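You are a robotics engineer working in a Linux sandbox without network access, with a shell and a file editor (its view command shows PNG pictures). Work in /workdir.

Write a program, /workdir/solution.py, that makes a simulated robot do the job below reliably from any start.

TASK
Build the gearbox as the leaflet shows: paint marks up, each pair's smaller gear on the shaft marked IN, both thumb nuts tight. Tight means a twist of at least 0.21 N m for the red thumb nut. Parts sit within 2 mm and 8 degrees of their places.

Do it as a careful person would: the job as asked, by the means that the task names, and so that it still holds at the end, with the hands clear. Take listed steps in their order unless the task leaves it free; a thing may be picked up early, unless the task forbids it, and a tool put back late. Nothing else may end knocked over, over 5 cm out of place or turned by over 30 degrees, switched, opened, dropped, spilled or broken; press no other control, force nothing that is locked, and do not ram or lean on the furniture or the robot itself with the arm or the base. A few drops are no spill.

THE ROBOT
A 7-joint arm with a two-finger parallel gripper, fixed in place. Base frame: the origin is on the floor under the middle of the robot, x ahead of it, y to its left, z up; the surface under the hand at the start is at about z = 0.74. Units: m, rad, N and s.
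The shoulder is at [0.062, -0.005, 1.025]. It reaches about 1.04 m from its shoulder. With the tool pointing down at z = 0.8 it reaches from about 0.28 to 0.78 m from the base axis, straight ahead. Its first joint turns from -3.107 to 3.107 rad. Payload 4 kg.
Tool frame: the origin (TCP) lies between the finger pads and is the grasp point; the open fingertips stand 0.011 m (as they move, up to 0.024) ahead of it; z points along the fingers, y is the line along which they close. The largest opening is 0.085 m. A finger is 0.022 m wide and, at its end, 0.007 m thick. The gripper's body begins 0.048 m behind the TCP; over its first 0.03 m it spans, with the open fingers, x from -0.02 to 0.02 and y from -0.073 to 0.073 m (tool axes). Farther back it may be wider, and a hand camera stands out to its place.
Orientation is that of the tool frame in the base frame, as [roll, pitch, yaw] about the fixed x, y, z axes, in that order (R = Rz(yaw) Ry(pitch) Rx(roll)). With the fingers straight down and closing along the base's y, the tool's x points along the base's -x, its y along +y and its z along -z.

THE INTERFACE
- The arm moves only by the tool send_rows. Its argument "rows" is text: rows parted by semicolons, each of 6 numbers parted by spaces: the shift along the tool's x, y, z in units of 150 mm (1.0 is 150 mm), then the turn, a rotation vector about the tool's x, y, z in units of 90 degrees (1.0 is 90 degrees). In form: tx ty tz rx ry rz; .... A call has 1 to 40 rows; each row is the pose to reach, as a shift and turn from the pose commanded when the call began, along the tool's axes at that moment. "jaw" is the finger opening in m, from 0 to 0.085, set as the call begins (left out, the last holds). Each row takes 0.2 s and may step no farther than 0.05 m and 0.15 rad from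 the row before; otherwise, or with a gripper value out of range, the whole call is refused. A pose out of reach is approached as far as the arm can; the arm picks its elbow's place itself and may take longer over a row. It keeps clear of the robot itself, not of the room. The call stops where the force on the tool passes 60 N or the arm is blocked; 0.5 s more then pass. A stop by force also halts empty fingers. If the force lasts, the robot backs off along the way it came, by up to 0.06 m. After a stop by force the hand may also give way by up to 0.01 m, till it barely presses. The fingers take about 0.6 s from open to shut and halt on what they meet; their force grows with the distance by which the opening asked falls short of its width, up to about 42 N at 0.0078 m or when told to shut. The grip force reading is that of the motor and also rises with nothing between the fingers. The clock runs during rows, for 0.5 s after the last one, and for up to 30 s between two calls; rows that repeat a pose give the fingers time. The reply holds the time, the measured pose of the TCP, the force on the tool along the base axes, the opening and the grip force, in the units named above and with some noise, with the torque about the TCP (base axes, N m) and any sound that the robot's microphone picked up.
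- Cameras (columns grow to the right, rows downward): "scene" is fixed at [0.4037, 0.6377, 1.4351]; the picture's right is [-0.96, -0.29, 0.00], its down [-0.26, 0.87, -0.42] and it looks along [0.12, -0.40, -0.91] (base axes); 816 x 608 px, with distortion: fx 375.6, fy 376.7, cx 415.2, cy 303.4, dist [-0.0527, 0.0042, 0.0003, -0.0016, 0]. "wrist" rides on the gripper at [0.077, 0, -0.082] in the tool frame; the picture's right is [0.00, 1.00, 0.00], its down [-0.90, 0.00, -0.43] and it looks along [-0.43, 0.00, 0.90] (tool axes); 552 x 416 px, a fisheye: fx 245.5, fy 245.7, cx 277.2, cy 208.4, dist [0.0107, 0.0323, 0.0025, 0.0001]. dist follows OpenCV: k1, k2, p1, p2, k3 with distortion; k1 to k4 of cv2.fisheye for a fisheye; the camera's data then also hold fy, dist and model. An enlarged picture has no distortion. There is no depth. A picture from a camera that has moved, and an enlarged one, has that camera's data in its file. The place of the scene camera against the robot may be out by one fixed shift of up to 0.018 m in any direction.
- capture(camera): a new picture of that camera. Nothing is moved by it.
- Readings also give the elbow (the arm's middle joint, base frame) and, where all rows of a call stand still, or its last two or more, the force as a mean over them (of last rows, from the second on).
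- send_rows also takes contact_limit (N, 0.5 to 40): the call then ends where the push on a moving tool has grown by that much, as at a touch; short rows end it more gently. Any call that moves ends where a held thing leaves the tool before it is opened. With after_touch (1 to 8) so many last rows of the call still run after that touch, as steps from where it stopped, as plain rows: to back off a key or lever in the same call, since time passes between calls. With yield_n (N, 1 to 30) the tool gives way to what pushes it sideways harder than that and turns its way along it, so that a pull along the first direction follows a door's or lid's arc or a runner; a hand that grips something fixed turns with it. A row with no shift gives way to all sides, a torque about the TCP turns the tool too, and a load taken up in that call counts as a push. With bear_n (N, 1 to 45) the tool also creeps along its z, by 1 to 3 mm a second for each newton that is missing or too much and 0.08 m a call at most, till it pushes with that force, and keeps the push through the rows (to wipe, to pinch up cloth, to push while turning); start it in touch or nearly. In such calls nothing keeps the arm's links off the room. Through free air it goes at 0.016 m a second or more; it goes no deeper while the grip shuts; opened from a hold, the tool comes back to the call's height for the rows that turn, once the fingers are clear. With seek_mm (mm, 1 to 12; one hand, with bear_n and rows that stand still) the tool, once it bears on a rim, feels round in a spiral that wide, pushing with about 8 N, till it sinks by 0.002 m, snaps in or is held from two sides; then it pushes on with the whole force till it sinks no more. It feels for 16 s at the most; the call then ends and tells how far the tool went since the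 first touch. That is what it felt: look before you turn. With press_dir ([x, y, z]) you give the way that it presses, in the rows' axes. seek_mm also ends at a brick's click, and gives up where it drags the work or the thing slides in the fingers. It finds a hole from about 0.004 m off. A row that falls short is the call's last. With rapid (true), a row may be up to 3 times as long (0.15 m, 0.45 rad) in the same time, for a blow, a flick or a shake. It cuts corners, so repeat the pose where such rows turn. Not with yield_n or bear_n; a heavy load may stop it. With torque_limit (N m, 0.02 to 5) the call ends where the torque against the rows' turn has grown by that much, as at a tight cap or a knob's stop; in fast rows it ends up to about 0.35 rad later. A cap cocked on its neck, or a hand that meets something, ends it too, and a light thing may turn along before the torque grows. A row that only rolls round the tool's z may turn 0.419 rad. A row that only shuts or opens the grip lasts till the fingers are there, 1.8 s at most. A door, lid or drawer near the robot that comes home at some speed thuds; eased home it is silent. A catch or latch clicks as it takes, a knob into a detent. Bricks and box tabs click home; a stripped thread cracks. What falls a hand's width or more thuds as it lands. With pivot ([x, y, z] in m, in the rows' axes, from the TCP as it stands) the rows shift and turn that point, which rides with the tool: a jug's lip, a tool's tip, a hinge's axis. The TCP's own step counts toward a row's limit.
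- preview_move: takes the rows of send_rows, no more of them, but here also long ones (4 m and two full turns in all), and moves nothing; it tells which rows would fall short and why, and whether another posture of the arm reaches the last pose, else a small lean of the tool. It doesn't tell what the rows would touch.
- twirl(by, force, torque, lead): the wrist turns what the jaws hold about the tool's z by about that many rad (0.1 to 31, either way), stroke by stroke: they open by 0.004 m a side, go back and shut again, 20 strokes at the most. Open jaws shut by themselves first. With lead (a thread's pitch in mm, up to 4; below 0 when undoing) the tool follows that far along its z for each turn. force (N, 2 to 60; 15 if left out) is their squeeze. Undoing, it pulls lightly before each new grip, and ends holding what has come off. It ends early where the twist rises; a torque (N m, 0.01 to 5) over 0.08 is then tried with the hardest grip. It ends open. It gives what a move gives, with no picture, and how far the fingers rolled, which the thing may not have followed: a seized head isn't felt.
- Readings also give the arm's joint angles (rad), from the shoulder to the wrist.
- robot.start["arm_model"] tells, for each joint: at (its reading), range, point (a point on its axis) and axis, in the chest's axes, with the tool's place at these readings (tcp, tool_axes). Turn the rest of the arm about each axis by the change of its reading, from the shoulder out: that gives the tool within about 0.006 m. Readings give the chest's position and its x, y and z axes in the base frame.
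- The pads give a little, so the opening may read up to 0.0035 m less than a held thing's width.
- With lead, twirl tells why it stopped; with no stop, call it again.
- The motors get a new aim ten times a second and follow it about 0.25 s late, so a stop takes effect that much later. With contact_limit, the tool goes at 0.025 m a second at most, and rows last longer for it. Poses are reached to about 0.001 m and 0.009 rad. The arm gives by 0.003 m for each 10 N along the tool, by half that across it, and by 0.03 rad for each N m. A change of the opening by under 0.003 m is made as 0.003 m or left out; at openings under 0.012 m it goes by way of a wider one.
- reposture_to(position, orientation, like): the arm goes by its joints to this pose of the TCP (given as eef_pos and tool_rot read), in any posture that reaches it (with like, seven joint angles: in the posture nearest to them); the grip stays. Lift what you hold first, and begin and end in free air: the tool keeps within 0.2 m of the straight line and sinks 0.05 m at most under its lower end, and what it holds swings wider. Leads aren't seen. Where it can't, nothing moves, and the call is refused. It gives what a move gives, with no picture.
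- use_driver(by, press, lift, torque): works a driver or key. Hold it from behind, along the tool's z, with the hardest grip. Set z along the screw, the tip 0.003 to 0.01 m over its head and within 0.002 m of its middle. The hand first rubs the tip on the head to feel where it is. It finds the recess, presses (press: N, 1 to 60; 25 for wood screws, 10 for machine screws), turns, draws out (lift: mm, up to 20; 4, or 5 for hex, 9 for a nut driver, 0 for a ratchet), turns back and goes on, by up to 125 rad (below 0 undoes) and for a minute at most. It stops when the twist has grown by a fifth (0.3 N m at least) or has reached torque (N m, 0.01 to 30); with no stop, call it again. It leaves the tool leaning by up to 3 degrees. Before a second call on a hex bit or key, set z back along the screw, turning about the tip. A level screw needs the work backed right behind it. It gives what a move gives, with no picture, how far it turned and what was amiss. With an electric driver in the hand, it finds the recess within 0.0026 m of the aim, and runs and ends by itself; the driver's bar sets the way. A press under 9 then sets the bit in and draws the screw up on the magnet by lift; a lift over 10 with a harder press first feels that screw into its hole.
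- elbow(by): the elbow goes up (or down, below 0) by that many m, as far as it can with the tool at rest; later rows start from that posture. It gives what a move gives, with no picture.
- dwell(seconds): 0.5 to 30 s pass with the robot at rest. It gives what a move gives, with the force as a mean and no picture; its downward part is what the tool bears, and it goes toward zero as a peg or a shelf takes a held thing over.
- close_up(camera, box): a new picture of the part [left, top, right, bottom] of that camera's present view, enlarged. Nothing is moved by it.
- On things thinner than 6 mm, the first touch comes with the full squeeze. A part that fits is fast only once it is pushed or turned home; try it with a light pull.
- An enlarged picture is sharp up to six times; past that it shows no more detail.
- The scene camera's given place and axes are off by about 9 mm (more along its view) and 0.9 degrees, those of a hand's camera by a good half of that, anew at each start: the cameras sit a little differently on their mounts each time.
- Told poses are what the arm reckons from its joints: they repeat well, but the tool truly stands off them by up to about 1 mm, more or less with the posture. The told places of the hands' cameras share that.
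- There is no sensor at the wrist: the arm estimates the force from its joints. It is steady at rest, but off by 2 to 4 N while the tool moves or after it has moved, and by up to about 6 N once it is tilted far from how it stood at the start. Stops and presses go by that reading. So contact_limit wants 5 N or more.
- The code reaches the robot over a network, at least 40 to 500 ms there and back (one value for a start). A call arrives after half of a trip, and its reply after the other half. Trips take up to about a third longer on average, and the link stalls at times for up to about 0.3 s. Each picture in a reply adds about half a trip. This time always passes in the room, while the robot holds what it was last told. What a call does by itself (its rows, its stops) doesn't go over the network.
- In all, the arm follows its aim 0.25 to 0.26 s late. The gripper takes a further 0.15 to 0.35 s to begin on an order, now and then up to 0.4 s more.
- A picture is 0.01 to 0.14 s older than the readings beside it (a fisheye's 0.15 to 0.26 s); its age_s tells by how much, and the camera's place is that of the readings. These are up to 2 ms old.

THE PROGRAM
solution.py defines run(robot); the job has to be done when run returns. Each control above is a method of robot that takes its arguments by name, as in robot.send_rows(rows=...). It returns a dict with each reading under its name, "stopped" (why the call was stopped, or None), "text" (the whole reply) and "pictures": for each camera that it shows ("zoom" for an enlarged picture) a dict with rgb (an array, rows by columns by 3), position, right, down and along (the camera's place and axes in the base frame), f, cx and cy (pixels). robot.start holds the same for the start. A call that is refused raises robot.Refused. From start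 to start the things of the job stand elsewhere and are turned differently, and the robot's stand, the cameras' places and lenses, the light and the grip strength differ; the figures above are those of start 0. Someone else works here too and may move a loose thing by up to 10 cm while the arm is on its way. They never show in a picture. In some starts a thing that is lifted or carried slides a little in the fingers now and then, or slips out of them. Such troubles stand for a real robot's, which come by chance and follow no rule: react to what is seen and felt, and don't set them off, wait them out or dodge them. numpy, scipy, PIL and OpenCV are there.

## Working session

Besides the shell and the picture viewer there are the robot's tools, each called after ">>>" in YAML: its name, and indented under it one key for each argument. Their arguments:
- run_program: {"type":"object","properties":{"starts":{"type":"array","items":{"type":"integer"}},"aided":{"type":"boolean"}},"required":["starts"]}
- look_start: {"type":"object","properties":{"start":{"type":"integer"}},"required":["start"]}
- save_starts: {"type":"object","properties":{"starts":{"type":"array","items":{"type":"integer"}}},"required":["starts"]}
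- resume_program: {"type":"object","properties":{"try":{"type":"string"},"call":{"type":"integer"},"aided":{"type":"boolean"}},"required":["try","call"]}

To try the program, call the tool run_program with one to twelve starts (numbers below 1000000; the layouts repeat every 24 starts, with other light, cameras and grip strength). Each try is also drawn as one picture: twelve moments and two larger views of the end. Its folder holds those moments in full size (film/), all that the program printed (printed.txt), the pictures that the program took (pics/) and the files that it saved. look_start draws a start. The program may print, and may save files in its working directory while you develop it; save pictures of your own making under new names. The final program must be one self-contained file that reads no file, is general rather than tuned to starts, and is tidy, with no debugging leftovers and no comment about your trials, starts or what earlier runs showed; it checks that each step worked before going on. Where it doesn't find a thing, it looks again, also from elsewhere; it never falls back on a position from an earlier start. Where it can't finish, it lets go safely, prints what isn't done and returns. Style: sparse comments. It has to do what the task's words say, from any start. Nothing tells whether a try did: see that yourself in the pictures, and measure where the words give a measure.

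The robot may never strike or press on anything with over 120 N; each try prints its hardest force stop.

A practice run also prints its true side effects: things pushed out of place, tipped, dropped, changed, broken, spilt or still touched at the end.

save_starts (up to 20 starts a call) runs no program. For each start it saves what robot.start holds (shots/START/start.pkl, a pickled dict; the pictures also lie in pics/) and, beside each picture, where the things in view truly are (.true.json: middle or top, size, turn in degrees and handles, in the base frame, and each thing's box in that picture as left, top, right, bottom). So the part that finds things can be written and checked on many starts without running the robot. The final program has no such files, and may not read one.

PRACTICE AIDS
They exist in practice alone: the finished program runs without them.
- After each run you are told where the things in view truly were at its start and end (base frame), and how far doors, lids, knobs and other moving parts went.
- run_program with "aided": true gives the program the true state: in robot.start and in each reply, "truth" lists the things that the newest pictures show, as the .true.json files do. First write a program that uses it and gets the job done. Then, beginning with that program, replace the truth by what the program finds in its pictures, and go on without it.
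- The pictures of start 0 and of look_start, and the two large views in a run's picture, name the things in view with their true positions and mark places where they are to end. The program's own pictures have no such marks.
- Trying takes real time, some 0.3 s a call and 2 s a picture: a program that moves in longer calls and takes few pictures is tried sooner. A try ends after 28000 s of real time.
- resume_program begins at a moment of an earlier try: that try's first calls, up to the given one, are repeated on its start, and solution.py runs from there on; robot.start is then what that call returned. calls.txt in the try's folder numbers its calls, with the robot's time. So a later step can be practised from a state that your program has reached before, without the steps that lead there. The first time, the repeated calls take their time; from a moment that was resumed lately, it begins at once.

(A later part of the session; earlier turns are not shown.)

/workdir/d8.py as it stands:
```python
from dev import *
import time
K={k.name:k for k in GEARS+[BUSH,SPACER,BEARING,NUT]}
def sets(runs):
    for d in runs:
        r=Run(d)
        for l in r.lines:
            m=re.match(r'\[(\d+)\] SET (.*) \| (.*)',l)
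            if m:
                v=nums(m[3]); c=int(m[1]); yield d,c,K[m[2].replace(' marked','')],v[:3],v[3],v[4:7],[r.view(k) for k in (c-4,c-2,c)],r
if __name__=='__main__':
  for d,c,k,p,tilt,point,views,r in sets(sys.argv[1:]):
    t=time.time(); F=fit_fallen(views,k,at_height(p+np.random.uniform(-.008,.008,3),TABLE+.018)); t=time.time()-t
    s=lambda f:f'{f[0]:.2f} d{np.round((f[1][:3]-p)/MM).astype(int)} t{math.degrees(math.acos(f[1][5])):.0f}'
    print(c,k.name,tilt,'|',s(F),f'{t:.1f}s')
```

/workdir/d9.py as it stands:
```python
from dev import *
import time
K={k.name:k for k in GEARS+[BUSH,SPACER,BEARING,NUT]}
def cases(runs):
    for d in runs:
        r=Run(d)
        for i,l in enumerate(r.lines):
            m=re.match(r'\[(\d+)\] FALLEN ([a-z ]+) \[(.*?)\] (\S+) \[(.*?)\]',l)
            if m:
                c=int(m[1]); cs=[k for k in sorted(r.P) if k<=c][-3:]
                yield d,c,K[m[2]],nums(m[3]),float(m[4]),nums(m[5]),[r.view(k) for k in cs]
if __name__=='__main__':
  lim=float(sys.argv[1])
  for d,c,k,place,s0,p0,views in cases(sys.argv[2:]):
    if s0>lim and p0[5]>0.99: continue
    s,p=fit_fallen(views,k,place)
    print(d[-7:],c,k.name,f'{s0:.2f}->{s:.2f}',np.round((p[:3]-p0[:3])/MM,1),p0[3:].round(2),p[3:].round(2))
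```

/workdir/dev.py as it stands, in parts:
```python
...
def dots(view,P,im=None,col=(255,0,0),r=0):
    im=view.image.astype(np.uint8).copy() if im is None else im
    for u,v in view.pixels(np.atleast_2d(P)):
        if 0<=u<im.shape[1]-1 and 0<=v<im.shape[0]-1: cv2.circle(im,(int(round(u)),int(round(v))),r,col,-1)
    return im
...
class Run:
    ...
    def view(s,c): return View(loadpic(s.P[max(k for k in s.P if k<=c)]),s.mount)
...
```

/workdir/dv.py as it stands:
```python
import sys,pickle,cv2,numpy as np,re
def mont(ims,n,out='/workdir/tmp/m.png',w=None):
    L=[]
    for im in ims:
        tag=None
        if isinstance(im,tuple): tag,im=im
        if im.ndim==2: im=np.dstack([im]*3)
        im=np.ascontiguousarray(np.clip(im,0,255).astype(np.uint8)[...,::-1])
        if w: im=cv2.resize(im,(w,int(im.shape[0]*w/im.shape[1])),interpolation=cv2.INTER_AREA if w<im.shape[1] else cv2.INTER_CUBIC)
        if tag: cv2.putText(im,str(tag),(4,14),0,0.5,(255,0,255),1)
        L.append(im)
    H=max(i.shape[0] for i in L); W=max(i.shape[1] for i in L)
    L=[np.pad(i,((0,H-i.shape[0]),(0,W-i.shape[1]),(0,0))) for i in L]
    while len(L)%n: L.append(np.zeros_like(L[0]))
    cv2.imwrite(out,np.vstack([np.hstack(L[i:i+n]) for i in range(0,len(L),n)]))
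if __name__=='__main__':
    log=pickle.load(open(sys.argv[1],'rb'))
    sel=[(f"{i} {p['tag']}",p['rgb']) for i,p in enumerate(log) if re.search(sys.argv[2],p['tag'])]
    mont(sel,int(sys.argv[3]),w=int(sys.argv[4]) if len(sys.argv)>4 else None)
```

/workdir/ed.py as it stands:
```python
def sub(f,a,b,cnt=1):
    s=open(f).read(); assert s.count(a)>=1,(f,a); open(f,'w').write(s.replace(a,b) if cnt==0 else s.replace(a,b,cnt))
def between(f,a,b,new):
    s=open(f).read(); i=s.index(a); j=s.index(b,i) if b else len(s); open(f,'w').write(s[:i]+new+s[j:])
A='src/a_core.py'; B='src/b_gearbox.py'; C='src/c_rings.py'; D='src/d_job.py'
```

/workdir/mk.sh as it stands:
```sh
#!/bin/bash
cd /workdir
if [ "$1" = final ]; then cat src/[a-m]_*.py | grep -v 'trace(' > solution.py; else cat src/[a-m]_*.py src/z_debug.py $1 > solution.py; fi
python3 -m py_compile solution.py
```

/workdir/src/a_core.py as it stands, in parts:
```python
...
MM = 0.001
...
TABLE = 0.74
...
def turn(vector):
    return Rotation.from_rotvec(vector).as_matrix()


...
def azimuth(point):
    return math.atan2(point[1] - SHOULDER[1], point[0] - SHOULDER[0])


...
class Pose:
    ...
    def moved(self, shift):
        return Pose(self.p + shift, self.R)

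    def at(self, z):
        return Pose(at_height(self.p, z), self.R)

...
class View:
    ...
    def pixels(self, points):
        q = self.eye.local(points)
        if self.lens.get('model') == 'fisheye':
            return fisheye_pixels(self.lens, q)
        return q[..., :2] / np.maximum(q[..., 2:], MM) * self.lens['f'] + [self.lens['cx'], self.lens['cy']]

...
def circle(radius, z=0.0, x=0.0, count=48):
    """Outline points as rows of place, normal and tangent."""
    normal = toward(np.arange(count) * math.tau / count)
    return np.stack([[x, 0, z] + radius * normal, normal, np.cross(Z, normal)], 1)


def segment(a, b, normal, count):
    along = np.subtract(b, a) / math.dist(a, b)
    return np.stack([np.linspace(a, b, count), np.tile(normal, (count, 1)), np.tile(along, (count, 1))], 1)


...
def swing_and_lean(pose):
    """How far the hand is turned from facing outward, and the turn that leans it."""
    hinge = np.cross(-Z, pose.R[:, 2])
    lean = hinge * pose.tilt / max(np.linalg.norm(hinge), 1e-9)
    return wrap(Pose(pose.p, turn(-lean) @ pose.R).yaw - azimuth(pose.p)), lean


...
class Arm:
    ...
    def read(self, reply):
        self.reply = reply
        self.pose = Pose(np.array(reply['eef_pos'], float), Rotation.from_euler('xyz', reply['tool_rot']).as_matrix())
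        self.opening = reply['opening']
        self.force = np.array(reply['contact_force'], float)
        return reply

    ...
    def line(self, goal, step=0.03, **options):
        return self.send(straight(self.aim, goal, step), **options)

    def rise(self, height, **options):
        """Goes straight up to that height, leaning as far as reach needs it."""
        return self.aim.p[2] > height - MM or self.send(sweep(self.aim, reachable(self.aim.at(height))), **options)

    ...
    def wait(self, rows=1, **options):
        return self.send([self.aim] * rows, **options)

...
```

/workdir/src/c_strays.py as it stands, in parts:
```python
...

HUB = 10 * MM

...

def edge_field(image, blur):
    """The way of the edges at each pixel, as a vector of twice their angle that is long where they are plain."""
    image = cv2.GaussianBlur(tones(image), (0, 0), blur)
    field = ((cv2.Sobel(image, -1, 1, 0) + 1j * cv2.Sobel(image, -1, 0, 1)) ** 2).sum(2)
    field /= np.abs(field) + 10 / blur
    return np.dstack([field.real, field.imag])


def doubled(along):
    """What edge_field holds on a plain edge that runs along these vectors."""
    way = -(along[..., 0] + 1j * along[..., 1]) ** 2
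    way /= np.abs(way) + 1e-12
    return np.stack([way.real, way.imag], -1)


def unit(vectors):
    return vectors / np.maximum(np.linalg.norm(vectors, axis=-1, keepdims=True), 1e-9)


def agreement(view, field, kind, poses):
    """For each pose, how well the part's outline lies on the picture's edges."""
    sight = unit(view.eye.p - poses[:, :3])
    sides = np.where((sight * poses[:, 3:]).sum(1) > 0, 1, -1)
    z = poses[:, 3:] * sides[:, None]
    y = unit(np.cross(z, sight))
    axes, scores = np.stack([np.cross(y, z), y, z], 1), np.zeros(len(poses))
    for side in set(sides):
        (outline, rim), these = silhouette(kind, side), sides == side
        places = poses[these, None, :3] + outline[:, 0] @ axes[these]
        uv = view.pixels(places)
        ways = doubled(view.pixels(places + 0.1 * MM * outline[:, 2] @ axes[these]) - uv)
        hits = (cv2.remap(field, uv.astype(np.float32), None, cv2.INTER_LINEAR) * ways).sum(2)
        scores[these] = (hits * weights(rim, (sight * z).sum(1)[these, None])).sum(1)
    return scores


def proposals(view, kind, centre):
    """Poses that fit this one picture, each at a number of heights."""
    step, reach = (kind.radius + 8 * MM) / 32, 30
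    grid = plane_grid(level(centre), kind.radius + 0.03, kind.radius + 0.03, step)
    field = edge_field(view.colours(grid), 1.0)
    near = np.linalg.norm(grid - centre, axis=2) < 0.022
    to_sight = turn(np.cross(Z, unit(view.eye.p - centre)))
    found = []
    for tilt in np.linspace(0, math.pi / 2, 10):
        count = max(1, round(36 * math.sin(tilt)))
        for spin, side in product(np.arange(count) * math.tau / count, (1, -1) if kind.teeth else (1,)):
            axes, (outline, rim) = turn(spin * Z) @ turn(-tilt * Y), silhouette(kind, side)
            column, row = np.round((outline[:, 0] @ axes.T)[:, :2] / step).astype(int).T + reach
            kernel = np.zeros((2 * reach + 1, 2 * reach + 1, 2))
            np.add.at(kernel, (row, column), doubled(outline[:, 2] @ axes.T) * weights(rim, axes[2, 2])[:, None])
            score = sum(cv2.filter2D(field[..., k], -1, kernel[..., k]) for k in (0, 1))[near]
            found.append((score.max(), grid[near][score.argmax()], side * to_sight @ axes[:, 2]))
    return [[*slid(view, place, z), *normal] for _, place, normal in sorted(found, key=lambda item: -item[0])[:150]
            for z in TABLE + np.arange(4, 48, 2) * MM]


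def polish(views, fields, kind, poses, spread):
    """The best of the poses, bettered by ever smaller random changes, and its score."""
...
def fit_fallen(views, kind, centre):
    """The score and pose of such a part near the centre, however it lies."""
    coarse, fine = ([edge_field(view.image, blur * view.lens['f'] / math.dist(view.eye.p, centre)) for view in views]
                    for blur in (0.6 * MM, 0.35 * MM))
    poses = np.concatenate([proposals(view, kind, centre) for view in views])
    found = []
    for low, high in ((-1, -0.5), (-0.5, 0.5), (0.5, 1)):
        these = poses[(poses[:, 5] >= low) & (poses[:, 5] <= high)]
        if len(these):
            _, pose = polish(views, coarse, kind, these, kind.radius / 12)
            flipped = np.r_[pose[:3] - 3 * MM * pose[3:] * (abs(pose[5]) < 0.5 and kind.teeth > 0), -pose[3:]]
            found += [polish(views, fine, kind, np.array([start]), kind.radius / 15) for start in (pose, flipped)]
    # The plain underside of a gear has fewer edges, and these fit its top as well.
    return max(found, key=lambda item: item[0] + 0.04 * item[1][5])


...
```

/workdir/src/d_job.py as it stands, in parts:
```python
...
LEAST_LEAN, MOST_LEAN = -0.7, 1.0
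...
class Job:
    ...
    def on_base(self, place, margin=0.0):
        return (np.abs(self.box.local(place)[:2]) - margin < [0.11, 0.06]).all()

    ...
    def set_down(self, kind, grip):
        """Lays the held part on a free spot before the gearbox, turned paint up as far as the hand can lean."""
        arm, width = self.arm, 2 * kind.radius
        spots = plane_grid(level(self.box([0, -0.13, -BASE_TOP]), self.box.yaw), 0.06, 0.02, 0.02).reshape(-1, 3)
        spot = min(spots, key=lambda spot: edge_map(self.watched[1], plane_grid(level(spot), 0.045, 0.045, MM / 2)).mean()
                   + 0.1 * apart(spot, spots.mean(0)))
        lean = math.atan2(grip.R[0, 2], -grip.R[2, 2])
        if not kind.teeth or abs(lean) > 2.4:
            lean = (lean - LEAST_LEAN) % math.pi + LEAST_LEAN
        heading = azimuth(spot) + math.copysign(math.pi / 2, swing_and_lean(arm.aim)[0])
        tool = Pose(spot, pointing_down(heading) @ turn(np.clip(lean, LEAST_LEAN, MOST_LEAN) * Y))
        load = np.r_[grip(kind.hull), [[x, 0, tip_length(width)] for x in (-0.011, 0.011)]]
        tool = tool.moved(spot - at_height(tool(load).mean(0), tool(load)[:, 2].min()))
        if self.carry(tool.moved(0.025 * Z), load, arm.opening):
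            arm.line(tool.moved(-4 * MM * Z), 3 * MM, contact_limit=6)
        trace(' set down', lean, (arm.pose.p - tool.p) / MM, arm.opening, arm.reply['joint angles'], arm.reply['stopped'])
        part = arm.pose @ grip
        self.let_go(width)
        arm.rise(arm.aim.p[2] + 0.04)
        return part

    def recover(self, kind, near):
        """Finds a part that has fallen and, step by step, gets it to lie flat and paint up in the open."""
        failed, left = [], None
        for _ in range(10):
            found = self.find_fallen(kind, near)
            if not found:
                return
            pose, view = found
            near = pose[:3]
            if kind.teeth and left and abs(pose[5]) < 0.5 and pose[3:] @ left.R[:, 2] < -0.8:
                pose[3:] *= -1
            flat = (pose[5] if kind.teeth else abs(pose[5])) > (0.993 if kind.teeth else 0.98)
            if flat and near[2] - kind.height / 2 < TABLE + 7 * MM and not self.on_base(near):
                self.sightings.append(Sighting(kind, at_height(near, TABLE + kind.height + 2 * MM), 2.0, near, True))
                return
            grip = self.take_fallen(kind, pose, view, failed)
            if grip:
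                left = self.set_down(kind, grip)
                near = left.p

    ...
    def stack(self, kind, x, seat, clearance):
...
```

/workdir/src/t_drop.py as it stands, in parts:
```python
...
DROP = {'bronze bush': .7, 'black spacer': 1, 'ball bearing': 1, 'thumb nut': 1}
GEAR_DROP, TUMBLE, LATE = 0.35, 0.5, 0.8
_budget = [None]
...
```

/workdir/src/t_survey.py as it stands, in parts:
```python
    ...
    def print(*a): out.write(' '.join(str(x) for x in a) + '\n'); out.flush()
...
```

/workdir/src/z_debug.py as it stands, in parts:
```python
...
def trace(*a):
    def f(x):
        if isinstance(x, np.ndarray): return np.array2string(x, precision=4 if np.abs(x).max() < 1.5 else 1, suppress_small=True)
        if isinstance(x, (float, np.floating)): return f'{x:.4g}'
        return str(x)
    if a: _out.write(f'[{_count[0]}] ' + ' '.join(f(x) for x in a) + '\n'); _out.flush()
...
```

```bash
cd /workdir && cat > tmp/p.py <<'EOF'
from ed import *
S='src/c_strays.py'
between(S,"HUB = 10 * MM","def edge_field",'''def arc(radius, z, first, last):
    return circle(radius, z, count=32)[np.r_[first:last + 1]]


def running(outline, ways):
    """The outline's points with edges that run these ways."""
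    return np.stack([outline[:, 0], outline[:, 1], np.broadcast_to(ways, outline[:, 0].shape)], 1)


def silhouette(kind, side, facing):
    """The outline round the part's middle as seen from +x and +z, and its points' weights for each cosine of the view.

    Side 1 has the top face toward +z, side -1 the underside."""
    half, facing = kind.height / 2, np.reshape(facing, (-1, 1))
    radius, hub = (0.9 * kind.teeth * MM, 3 * MM) if kind.teeth else (kind.radius, 0)
    near, far = (half - hub, -half) if side > 0 else (half, hub - half)
    circles = kind.circles if side > 0 or not kind.teeth else ((7.1, 0), (0.9 * kind.teeth - 3.2, 0))
    face = [circle(r * MM, half + z * MM, count=24) for r, z in circles]
    ends = [segment([0, s * kind.radius, 0.7 * far], [0, s * kind.radius, 0.7 * near], s * Y, 4) for s in (-1, 1)]
    rim = [arc(radius, near, 9, 23), arc(radius, far, -7, 7)]
    groups = [(face, 0.1 + facing ** 2), (rim + ends, 1.1 - facing ** 2)]
    if kind.teeth:
        teeth = circle(radius - MM, near, count=37)
        groups = [(face, 0.1 + facing ** 2), ([running(teeth, teeth[:, 1])], 0.4 * facing ** 2),
                  ([running(arc(radius, (near + far) / 2, -6, 6), Z)] + ends, 0.6 - 0.55 * facing ** 2),
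                  (rim + [arc(10 * MM, side * half, -5, 5)], (1 - facing) ** 3)]
    groups = [(np.concatenate(lines), weight) for lines, weight in groups]
    weights = np.hstack([np.tile(weight / len(points), len(points)) for points, weight in groups])
    return np.concatenate([points for points, _ in groups]), weights / weights.sum(1, keepdims=True)


''')
sub(S,"""        (outline, rim), these = silhouette(kind, side), sides == side
""","""        these = sides == side
        outline, weights = silhouette(kind, side, (sight * z).sum(1)[these])
""")
sub(S,"(hits * weights(rim, (sight * z).sum(1)[these, None])).sum(1)","(hits * weights).sum(1)")
between(S,"        for spin, side in product(np.arange(count)","            score = sum(cv2","""        outlines = {side: silhouette(kind, side, math.cos(tilt)) for side in ((1, -1) if kind.teeth else (1,))}
        for spin, (side, (outline, weights)) in product(np.arange(count) * math.tau / count, outlines.items()):
            axes = turn(spin * Z) @ turn(-tilt * Y)
            column, row = np.round((outline[:, 0] @ axes.T)[:, :2] / step).astype(int).T + reach
            kernel = np.zeros((2 * reach + 1, 2 * reach + 1, 2))
            np.add.at(kernel, (row, column), doubled(outline[:, 2] @ axes.T) * weights.T)
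""")
exec(open('ed.py').read())
EOF
cp tmp/p.py p.py; python3 p.py; cat > t1.py <<'EOF'
from d9 import *
for d,c,k,place,s0,p0,views in cases(sys.argv[1:]):
    if not k.teeth or (p0[5]>0.99 and c%5) or (d=='029_start4' and c>280): continue
    s,p=fit_fallen(views,k,place)
    print(d[-7:],c,k.name,f'{s0:.2f}->{s:.2f}',np.round((p[:3]-p0[:3])/MM,1),p0[3:].round(2),p[3:].round(2))
EOF
(python3 t1.py 028_start10 028_start13 > tmp/a.txt &  python3 t1.py 029_start4 029_start6 > tmp/b.txt; wait); cat tmp/a.txt tmp/b.txt; python3 d8.py 026_start5 027_start0 | grep gear
```

```text
start10 209 large yellow gear 0.61->0.54 [-0.1 -0.2 -0.2] [-0.16  0.11  0.98] [-0.12  0.12  0.99]
start10 426 large blue gear 0.60->0.54 [ 0.3  0.1 -0.1] [-0.13 -0.17  0.98] [-0.18 -0.19  0.97]
start10 598 white gear 0.62->0.64 [-0.2  0.2 -0. ] [-0.03 -0.   -1.  ] [-0.04 -0.02 -1.  ]
start10 618 white gear 0.33->0.42 [-0.  -0.3  1. ] [ 0.62 -0.78 -0.01] [ 0.62 -0.79  0.01]
start10 626 white gear 0.34->0.43 [ 0.1 -0.2  0.1] [ 0.62 -0.79 -0.03] [ 0.61 -0.79 -0.01]
start10 632 white gear 0.43->0.36 [-14.7  13.4  -6.9] [0.53 0.81 0.25] [0.54 0.79 0.29]
start10 648 white gear 0.33->0.42 [ 0.3  0.5 -1.5] [ 0.61 -0.8   0.02] [ 0.59 -0.81 -0.03]
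start10 658 white gear 0.33->0.42 [ 1.  -2.1  2.5] [-0.61  0.79  0.02] [ 0.62 -0.79  0.  ]
start13 378 small yellow gear 0.62->0.66 [-0.6  0.1 -0.3] [ 0.09 -0.01 -1.  ] [-0.01 -0.01 -1.  ]
start13 395 small yellow gear 0.38->0.46 [ 0.   0.5 -1.3] [ 0.45 -0.89  0.03] [ 0.43 -0.9   0.  ]
start13 406 small yellow gear 0.37->0.46 [0.9 0.4 1.2] [ 0.47 -0.88 -0.  ] [ 0.47 -0.88  0.06]
start13 430 small yellow gear 0.27->0.22 [-1.8 14.3 -4.7] [ 0.74  0.67 -0.07] [-0.69  0.71  0.13]
_start4 226 small yellow gear 0.36->0.34 [-28.7   5.9   6.7] [-0.69 -0.71  0.09] [-0.36 -0.36  0.86]
_start4 239 small yellow gear 0.70->0.68 [-0.4  0.2  0.1] [ 0.06 -0.03 -1.  ] [ 0.02 -0.01 -1.  ]
_start4 256 small yellow gear 0.69->0.61 [-0.4 -0.6 -0.4] [ 0.08  0.04 -1.  ] [-0.01 -0.06 -1.  ]
_start4 273 small yellow gear 0.70->0.66 [-0.7 -0.1  0.4] [ 0.07 -0.01 -1.  ] [-0.03 -0.02 -1.  ]
_start6 135 small red gear 0.78->0.62 [-0.3  0.4  0.2] [-0.03 -0.07  1.  ] [ 0.04 -0.11  0.99]
_start6 176 large red gear 0.61->0.59 [-0.3  0.2 -0.3] [ 0.19  0.1  -0.98] [ 0.19  0.12 -0.98]
_start6 196 large red gear 0.40->0.42 [0.1 0.1 2. ] [-0.52  0.85 -0.  ] [-0.52  0.85  0.05]
_start6 405 large blue gear 0.24->0.21 [-7.5  6.7 -1.9] [0.67 0.66 0.34] [0.67 0.7  0.24]
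_start6 434 large blue gear 0.10->0.09 [ 0.2 -1.3  1.4] [0.6  0.55 0.58] [0.57 0.57 0.59]
59 small yellow gear 0.0 | 0.68 d[ 0 -1  1] t3 4.4s
65 large yellow gear 180.0 | 0.66 d[0 1 1] t178 4.1s
71 small green gear 90.0 | 0.56 d[0 0 0] t90 4.3s
77 large blue gear 22.0 | 0.59 d[ 0 -1  0] t22 4.0s
83 white gear 180.0 | 0.59 d[0 0 0] t178 3.9s
53 small yellow gear 0.0 | 0.68 d[-1  0  0] t2 4.2s
59 large blue gear 19.0 | 0.57 d[-1  0  0] t18 4.1s
65 white gear 180.0 | 0.66 d[-1 -1  0] t177 4.0s
```

```bash
cd /workdir && cat > t1.py <<'EOF'
from d9 import *
for d,c,k,place,s0,p0,views in cases(['029_start4']):
    if c!=226: continue
    r=Run(d); n=r.box.R[:,1]*math.sin(math.radians(41))+Z*math.cos(math.radians(139))
    fine=[edge_field(v.image,0.35*MM*v.lens['f']/math.dist(v.eye.p,place)) for v in views]
    coarse=[edge_field(v.image,0.6*MM*v.lens['f']/math.dist(v.eye.p,place)) for v in views]
    s,p=polish(views,coarse,k,np.array([[.516,.305,.753,*n]]),k.radius/8); print(s,p)
    s,p=polish(views,fine,k,np.array([p]),k.radius/15); print(s,p)
    ims=[]
    for v,f in zip(views,fine):
        print(agreement(v,f,k,p[None]))
        sight=unit(v.eye.p-p[:3]); side=1 if sight@p[3:]>0 else -1; z=p[3:]*side; y=unit(np.cross(z,sight)); ax=np.stack([np.cross(y,z),y,z])
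        u=v.pixels(p[:3]).astype(int); h=110
        im=dots(v,p[:3]+silhouette(k,side,.5)[0][:85,0]@ax,r=0)
        ims.append((0,im[u[1]-h:u[1]+h,u[0]-h:u[0]+h]))
    mont(ims,3,w=500)
EOF
python3 t1.py
```

```text
0.38523409574272344 [ 0.516   0.3053  0.7535  0.4327  0.4188 -0.7984]
0.3779411999640055 [ 0.5154  0.3046  0.7533  0.411   0.3793 -0.829 ]
[0.3808]
[0.372]
[0.381]
```

View /workdir/tmp/m.png

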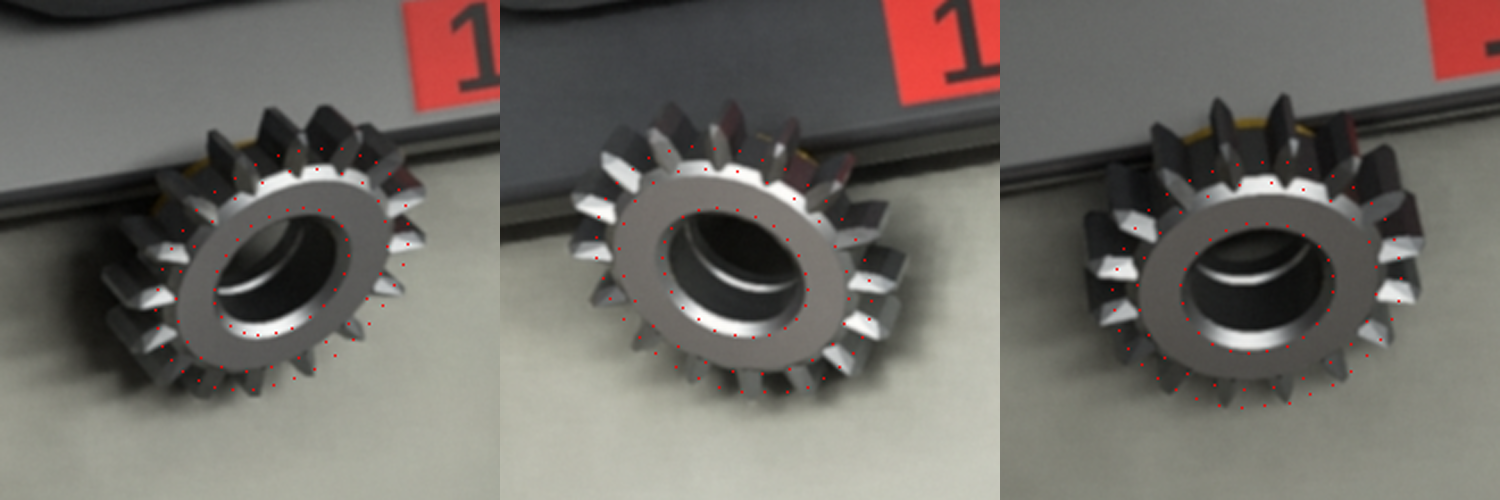

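```bash
cd /workdir && cat > t1.py <<'EOF'
from d9 import *
for d,c,k,place,s0,p0,views in cases(['029_start4']):
    if c!=226: continue
    r=Run(d)
    fine=[edge_field(v.image,0.35*MM*v.lens['f']/math.dist(v.eye.p,place)) for v in views]
    coarse=[edge_field(v.image,0.6*MM*v.lens['f']/math.dist(v.eye.p,place)) for v in views]
    g=np.arange(-4,4.1,.4)*MM
    S=np.array(list(product(g,g,g)))
    for t in range(29,54,4):
        n=r.box.R[:,1]*math.sin(math.radians(t))-Z*math.cos(math.radians(t))
        P=np.c_[S+[.516,.305,.753],np.tile(n,(len(S),1))]
        out=[]
        for F in (coarse,fine):
            sc=np.mean([agreement(v,f,k,P) for v,f in zip(views,F)],0); out+=[sc.max().round(3),P[sc.argmax(),:3]]
        print(t,*out)
EOF
python3 t1.py
```

```text
29 0.394 [0.5152 0.3042 0.7534] 0.362 [0.5152 0.3042 0.7534]
33 0.375 [0.5156 0.3046 0.7534] 0.376 [0.5152 0.3046 0.7538]
37 0.388 [0.5164 0.3054 0.7526] 0.361 [0.5156 0.3046 0.7538]
41 0.375 [0.5164 0.3054 0.7534] 0.398 [0.5156 0.305  0.7542]
45 0.35 [0.5168 0.3058 0.7538] 0.327 [0.516  0.305  0.7538]
49 0.333 [0.5164 0.3054 0.7546] 0.328 [0.5164 0.3054 0.7546]
53 0.351 [0.5168 0.3058 0.7542] 0.341 [0.5172 0.3058 0.7538]
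```

```bash
cd /workdir && cat > t1.py <<'EOF'
from d9 import *
for d,c,k,place,s0,p0,views in cases(['029_start4']):
    if c!=226: continue
    r=Run(d); t=41
    n=r.box.R[:,1]*math.sin(math.radians(t))-Z*math.cos(math.radians(t)); p=np.r_[0.5156,0.305,0.7542,n]
    fine=[edge_field(v.image,0.35*MM*v.lens['f']/math.dist(v.eye.p,place)) for v in views]
    ims=[]
    for v,f in zip(views,fine):
        sight=unit(v.eye.p-p[:3]); side=1 if sight@p[3:]>0 else -1; z=p[3:]*side; y=unit(np.cross(z,sight)); ax=np.stack([np.cross(y,z),y,z])
        o,w=silhouette(k,side,sight@z); P=p[:3]+o[:,0]@ax; uv=v.pixels(P)
        hits=(cv2.remap(f,uv[None].astype(np.float32),None,cv2.INTER_LINEAR)[0]*doubled(v.pixels(P+.1*MM*o[:,2]@ax)-uv)).sum(1)
        print([h.mean().round(2) for h in np.split(hits,[24,48,85,98,106])], sight@z, v.image.shape)
        u=v.pixels(p[:3]).astype(int); h=90
        im=cv2.resize(v.image[u[1]-h:u[1]+h,u[0]-h:u[0]+h].astype(np.uint8),None,fx=3,fy=3,interpolation=cv2.INTER_CUBIC)
        for (a,b),hh in zip((uv[:106]-u+h+.5)*3-.5,hits): cv2.circle(im,(int(a),int(b)),2,(255,0,0) if hh<0.2 else (0,255,0),-1)
        ims.append((0,im))
    mont(ims,3,w=520)
EOF
python3 t1.py
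```

```text
[np.float64(0.53), np.float64(0.36), np.float64(0.22), np.float64(0.3), np.float64(0.37), np.float64(0.1)] 0.7456443151766389 (552, 552, 3)
[np.float64(0.73), np.float64(0.42), np.float64(0.22), np.float64(0.07), np.float64(0.13), np.float64(-0.07)] 0.8401238066591298 (552, 552, 3)
[np.float64(0.75), np.float64(0.47), np.float64(0.01), np.float64(0.05), np.float64(0.56), np.float64(0.16)] 0.7536647799642271 (552, 552, 3)
```

View /workdir/tmp/m.png

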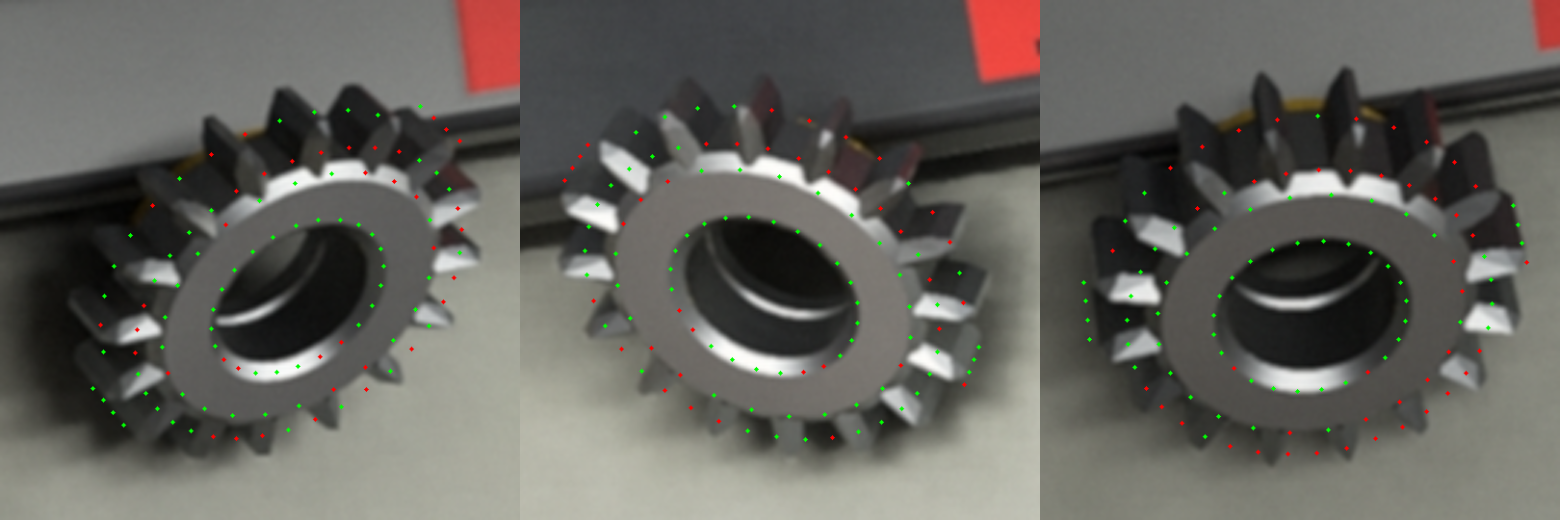

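```bash
cd /workdir && cat > p.py <<'EOF'
from ed import *
S='src/c_strays.py'
sub(S,"teeth = circle(radius - MM, near, count=37)","teeth = circle(radius - MM, near - MM, count=37)")
sub(S,"these = poses[(poses[:, 5] >= low) & (poses[:, 5] <= high)]","these = poses[(poses[:, 5] >= low) & (poses[:, 5] <= high) & (np.hypot(*(poses[:, :2] - centre[:2]).T) < 0.018)]")
sub(S,"return max(found, key=lambda item: item[0] + 0.04 * item[1][5])","return max(found, key=lambda item: item[0] + 0.04 * item[1][5], default=(0.0, None))")
EOF
python3 p.py; cat > src/t_x.py <<'EOF'
def _run(robot):
    arm = Arm(robot)
    def shot(tag):
        r = robot.close_up(camera='wrist', box=[190, 150, 370, 330])
        trace(tag, arm.pose.p, arm.opening, arm.force, [(t['centre'], t['tilt']) for t in r.get('truth', []) if 'small yellow' in t['name']])
    shot('held')
    arm.line(arm.aim.moved(-29*MM*Z), 3 * MM, contact_limit=6)
    shot('down')
    arm.wait(2, jaw=0.0424)
    shot('open')
    arm.rise(arm.aim.p[2] + 0.04)
    shot('up')
EOF
./mk.sh src/t_x.py
```

```text
(no output)
```

>>> resume_program:
  try: "029_start4"
  call: 262
  aided: true

```text
start 4: the program ran to its end; ended at 460 s after 9 calls; force stops 0; side effects: none; picture: runs/030_start4/film.png
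truly, at the start (base frame, m): gearbox end plate middle [0.613, 0.303, 0.806], turned -47.0 degrees; bronze bush middle [0.668, 0.067, 0.748], turned -45.0 degrees; bronze bush middle [0.787, 0.014, 0.748], turned -154.0 degrees; small red marked gear middle [0.347, 0.37, 0.75], turned -151.0 degrees; large red marked gear middle [0.502, 0.611, 0.746], turned -84.0 degrees; small yellow marked gear middle [0.206, 0.409, 0.746], turned -123.0 degrees; large yellow marked gear middle [0.445, 0.403, 0.75], turned -45.0 degrees; small green marked gear middle [0.396, 0.34, 0.75], turned -45.0 degrees; large green marked gear middle [0.318, 0.53, 0.75], turned -45.0 degrees; small blue marked gear middle [0.286, 0.419, 0.75], turned -90.0 degrees; large blue marked gear middle [0.418, 0.55, 0.75], turned 87.0 degrees; white marked gear middle [0.274, 0.336, 0.746], turned -71.0 degrees; white marked gear middle [0.517, 0.438, 0.75], turned -134.0 degrees; black spacer middle [0.711, 0.025, 0.75], turned -45.0 degrees; black spacer middle [0.783, 0.086, 0.75], turned 89.0 degrees; bearing plate middle [0.841, 0.113, 0.758], turned -45.0 degrees
truly, at the end (base frame, m): gearbox end plate middle [0.613, 0.303, 0.806], turned -47.0 degrees; bronze bush middle [0.599, 0.318, 0.768], turned 113.0 degrees; bronze bush middle [0.627, 0.289, 0.768], turned -86.0 degrees; small red marked gear middle [0.599, 0.318, 0.779], turned -111.0 degrees; large red marked gear middle [0.627, 0.289, 0.779], turned 15.0 degrees; small yellow marked gear middle [0.507, 0.236, 0.746], turned 81.0 degrees; large yellow marked gear middle [0.445, 0.403, 0.75], turned -45.0 degrees; small green marked gear middle [0.396, 0.34, 0.75], turned -45.0 degrees; large green marked gear middle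 [0.318, 0.53, 0.75], turned -45.0 degrees; small blue marked gear middle [0.286, 0.419, 0.75], turned -90.0 degrees; large blue marked gear middle [0.418, 0.55, 0.75], turned 87.0 degrees; white marked gear middle [0.274, 0.336, 0.746], turned -71.0 degrees; white marked gear middle [0.517, 0.438, 0.75], turned -134.0 degrees; black spacer middle [0.711, 0.025, 0.75], turned -45.0 degrees; black spacer middle [0.783, 0.086, 0.75], turned 89.0 degrees; bearing plate middle [0.841, 0.113, 0.758], turned -45.0 degrees
```

```bash
cd /workdir && cat runs/030_start4/out.txt; ls runs/030_start4/pics | tail -12; python3 - <<'EOF'
import glob,cv2
from dv import mont
fs=sorted(glob.glob('runs/030_start4/pics/*zoom*.png'))[-4:]
mont([(i,cv2.imread(f)[...,::-1]) for i,f in enumerate(fs)],4,w=380)
EOF
```

```text
[3] held [0.5244 0.1984 0.791 ] 0.0316 [-0.7  3.3  1.2] [([0.516, 0.217, 0.781], 82)]
[5] down [0.5241 0.1988 0.7661] 0.0313 [0.5 1.8 2.1] [([0.516, 0.217, 0.756], 83)]
[7] open [0.5241 0.1988 0.7661] 0.0425 [0.7 2.2 1.3] [([0.507, 0.236, 0.746], 180)]
[9] up [0.5238 0.1985 0.8066] 0.0425 [ 0.6  1.5 -1.2] [([0.507, 0.236, 0.746], 180)]
[9] END
306_wrist.json
306_wrist.png
307_zoom.json
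307_zoom.png
309_zoom.json
309_zoom.png
312_zoom.json
312_zoom.png
314_zoom.json
314_zoom.png
```

View /workdir/tmp/m.png

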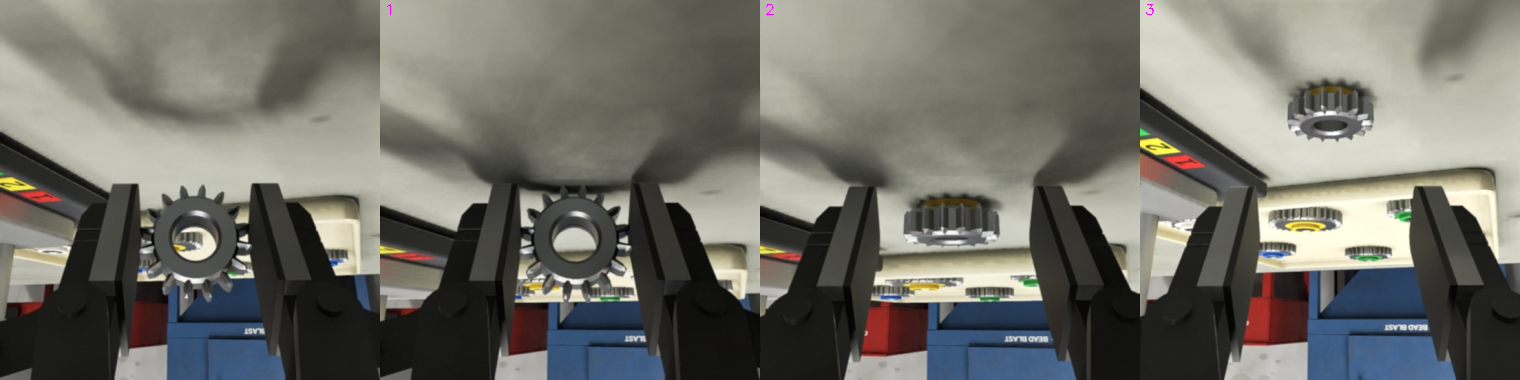

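```bash
cd /workdir && cat > p.py <<'EOF'
from ed import *
sub(D,"""        heading = azimuth(spot) + math.copysign(math.pi / 2, swing_and_lean(arm.aim)[0])
""","""        if not LEAST_LEAN - 1.1 < lean < MOST_LEAN + 1.1:
            # A gear that cannot be turned far enough in one go is stood squarely on its edge.
            lean -= math.copysign(math.pi / 2 + 0.02, lean)
        heading = azimuth(spot) + math.copysign(math.pi / 2, swing_and_lean(arm.aim)[0])
""")
sub(D,"""            flat = (pose[5] if kind.teeth else abs(pose[5])) > (0.993 if kind.teeth else 0.98)
            if flat and near[2] - kind.height / 2 < TABLE + 7 * MM and not self.on_base(near):
""","""            if abs(pose[5]) > 0.988:
                pose[3:] = np.sign(pose[5]) * Z if kind.teeth else Z
            if pose[5] == 1 and near[2] - kind.height / 2 < TABLE + 7 * MM and not self.on_base(near):
""")
EOF
python3 p.py; sed -i 's/GEAR_DROP, TUMBLE, LATE = 0.35, 0.5, 0.8/GEAR_DROP, TUMBLE, LATE = 0.15, 0.5, 0.8/; s/^DROP = .*/DROP = {"bronze bush": .3, "black spacer": 1, "ball bearing": 1, "thumb nut": 1}/' src/t_drop.py; ./mk.sh src/t_drop.py
```

```text
(no output)
```

>>> run_program:
  starts: [7,14]
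  aided: true

```text
start 7: the program ran to its end; ended at 2290 s after 802 calls; force stops 0; side effects: none; picture: runs/031_start7/film.png
truly, at the start (base frame, m): gearbox end plate middle [0.469, 0.289, 0.806], turned -36.0 degrees; bronze bush middle [0.527, 0.067, 0.748], turned -45.0 degrees; bronze bush middle [0.622, 0.056, 0.748], turned 23.0 degrees; small red marked gear middle [0.134, 0.346, 0.746], turned -90.0 degrees; large red marked gear middle [0.342, 0.615, 0.746], turned -167.0 degrees; small yellow marked gear middle [0.082, 0.491, 0.75], turned -47.0 degrees; large yellow marked gear middle [0.304, 0.403, 0.75], turned -45.0 degrees; small green marked gear middle [0.255, 0.339, 0.75], turned -45.0 degrees; large green marked gear middle [0.133, 0.53, 0.75], turned -140.0 degrees; small blue marked gear middle [0.214, 0.38, 0.75], turned -69.0 degrees; large blue marked gear middle [0.298, 0.525, 0.75], turned -45.0 degrees; white marked gear middle [0.24, 0.467, 0.75], turned -45.0 degrees; white marked gear middle [0.362, 0.461, 0.75], turned -45.0 degrees; black spacer middle [0.569, 0.025, 0.75], turned -45.0 degrees; black spacer middle [0.706, -0.004, 0.75], turned -7.0 degrees; bearing plate middle [0.73, 0.151, 0.76], turned -145.0 degrees
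truly, at the end (base frame, m): gearbox end plate middle [0.469, 0.289, 0.806], turned -36.0 degrees; small red marked gear middle [0.453, 0.301, 0.779], turned 134.0 degrees; large red marked gear middle [0.485, 0.278, 0.779], turned 165.0 degrees; small yellow marked gear middle [0.454, 0.301, 0.791], turned -96.0 degrees; large yellow marked gear middle [0.486, 0.278, 0.791], turned -33.0 degrees; small green marked gear middle [0.453, 0.301, 0.803], turned -176.0 degrees; large green marked gear middle [0.485, 0.278, 0.803], turned -127.0 degrees; small blue marked gear middle [0.454, 0.301, 0.815], turned 102.0 degrees; large blue marked gear middle [0.485, 0.278, 0.815], turned -40.0 degrees; white marked gear middle [0.453, 0.301, 0.827], turned -45.0 degrees; white marked gear middle [0.485, 0.278, 0.827], turned -34.0 degrees; bearing plate middle [0.47, 0.289, 0.852], turned -35.0 degrees; small ball bearing middle [0.454, 0.301, 0.857], turned 175.0 degrees; small ball bearing middle [0.486, 0.278, 0.857], turned -140.0 degrees; red thumb nut middle [0.403, 0.337, 0.865], turned 151.0 degrees; red thumb nut middle [0.536, 0.241, 0.865], turned 127.0 degrees
Not done: a thumb nut is not tight

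start 14: the program ran to its end; ended at 168 s after 90 calls; force stops 0; side effects: none; picture: runs/031_start14/film.png
truly, at the start (base frame, m): gearbox end plate middle [0.578, 0.264, 0.806], turned -41.0 degrees; bronze bush middle [0.633, 0.032, 0.748], turned -45.0 degrees; small red marked gear middle [0.201, 0.341, 0.746], turned -119.0 degrees; large red marked gear middle [0.451, 0.598, 0.746], turned 92.0 degrees; small yellow marked gear middle [0.36, 0.421, 0.75], turned -107.0 degrees; large yellow marked gear middle [0.41, 0.368, 0.75], turned -45.0 degrees; small green marked gear middle [0.361, 0.304, 0.75], turned -45.0 degrees; large green marked gear middle [0.284, 0.461, 0.75], turned 48.0 degrees; small blue marked gear middle [0.265, 0.282, 0.746], turned 172.0 degrees; large blue marked gear middle [0.404, 0.489, 0.75], turned -45.0 degrees; white marked gear middle [0.189, 0.526, 0.746], turned -38.0 degrees; white marked gear middle [0.444, 0.43, 0.75], turned -24.0 degrees; black spacer middle [0.675, -0.01, 0.75], turned -45.0 degrees; black spacer middle [0.671, 0.049, 0.75], turned 28.0 degrees; bearing plate middle [0.855, 0.108, 0.76], turned -100.0 degrees; small ball bearing middle [0.718, -0.053, 0.75], turned -45.0 degrees
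truly, at the end (base frame, m): gearbox end plate middle [0.578, 0.264, 0.806], turned -41.0 degrees; bronze bush middle [0.563, 0.277, 0.768], turned -67.0 degrees; small red marked gear middle [0.201, 0.341, 0.746], turned -119.0 degrees; large red marked gear middle [0.451, 0.598, 0.746], turned 92.0 degrees; small yellow marked gear middle [0.36, 0.421, 0.75], turned -107.0 degrees; large yellow marked gear middle [0.41, 0.368, 0.75], turned -45.0 degrees; small green marked gear middle [0.361, 0.304, 0.75], turned -45.0 degrees; large green marked gear middle [0.284, 0.461, 0.75], turned 48.0 degrees; small blue marked gear middle [0.265, 0.282, 0.746], turned 172.0 degrees; large blue marked gear middle [0.404, 0.489, 0.75], turned -45.0 degrees; white marked gear middle [0.189, 0.526, 0.746], turned -38.0 degrees; white marked gear middle [0.444, 0.43, 0.75], turned -24.0 degrees; black spacer middle [0.675, -0.01, 0.75], turned -45.0 degrees; black spacer middle [0.671, 0.049, 0.75], turned 28.0 degrees; bearing plate middle [0.855, 0.108, 0.76], turned -100.0 degrees; small ball bearing middle [0.718, -0.053, 0.75], turned -45.0 degrees
Not done: it found no way there; nothing moved
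```

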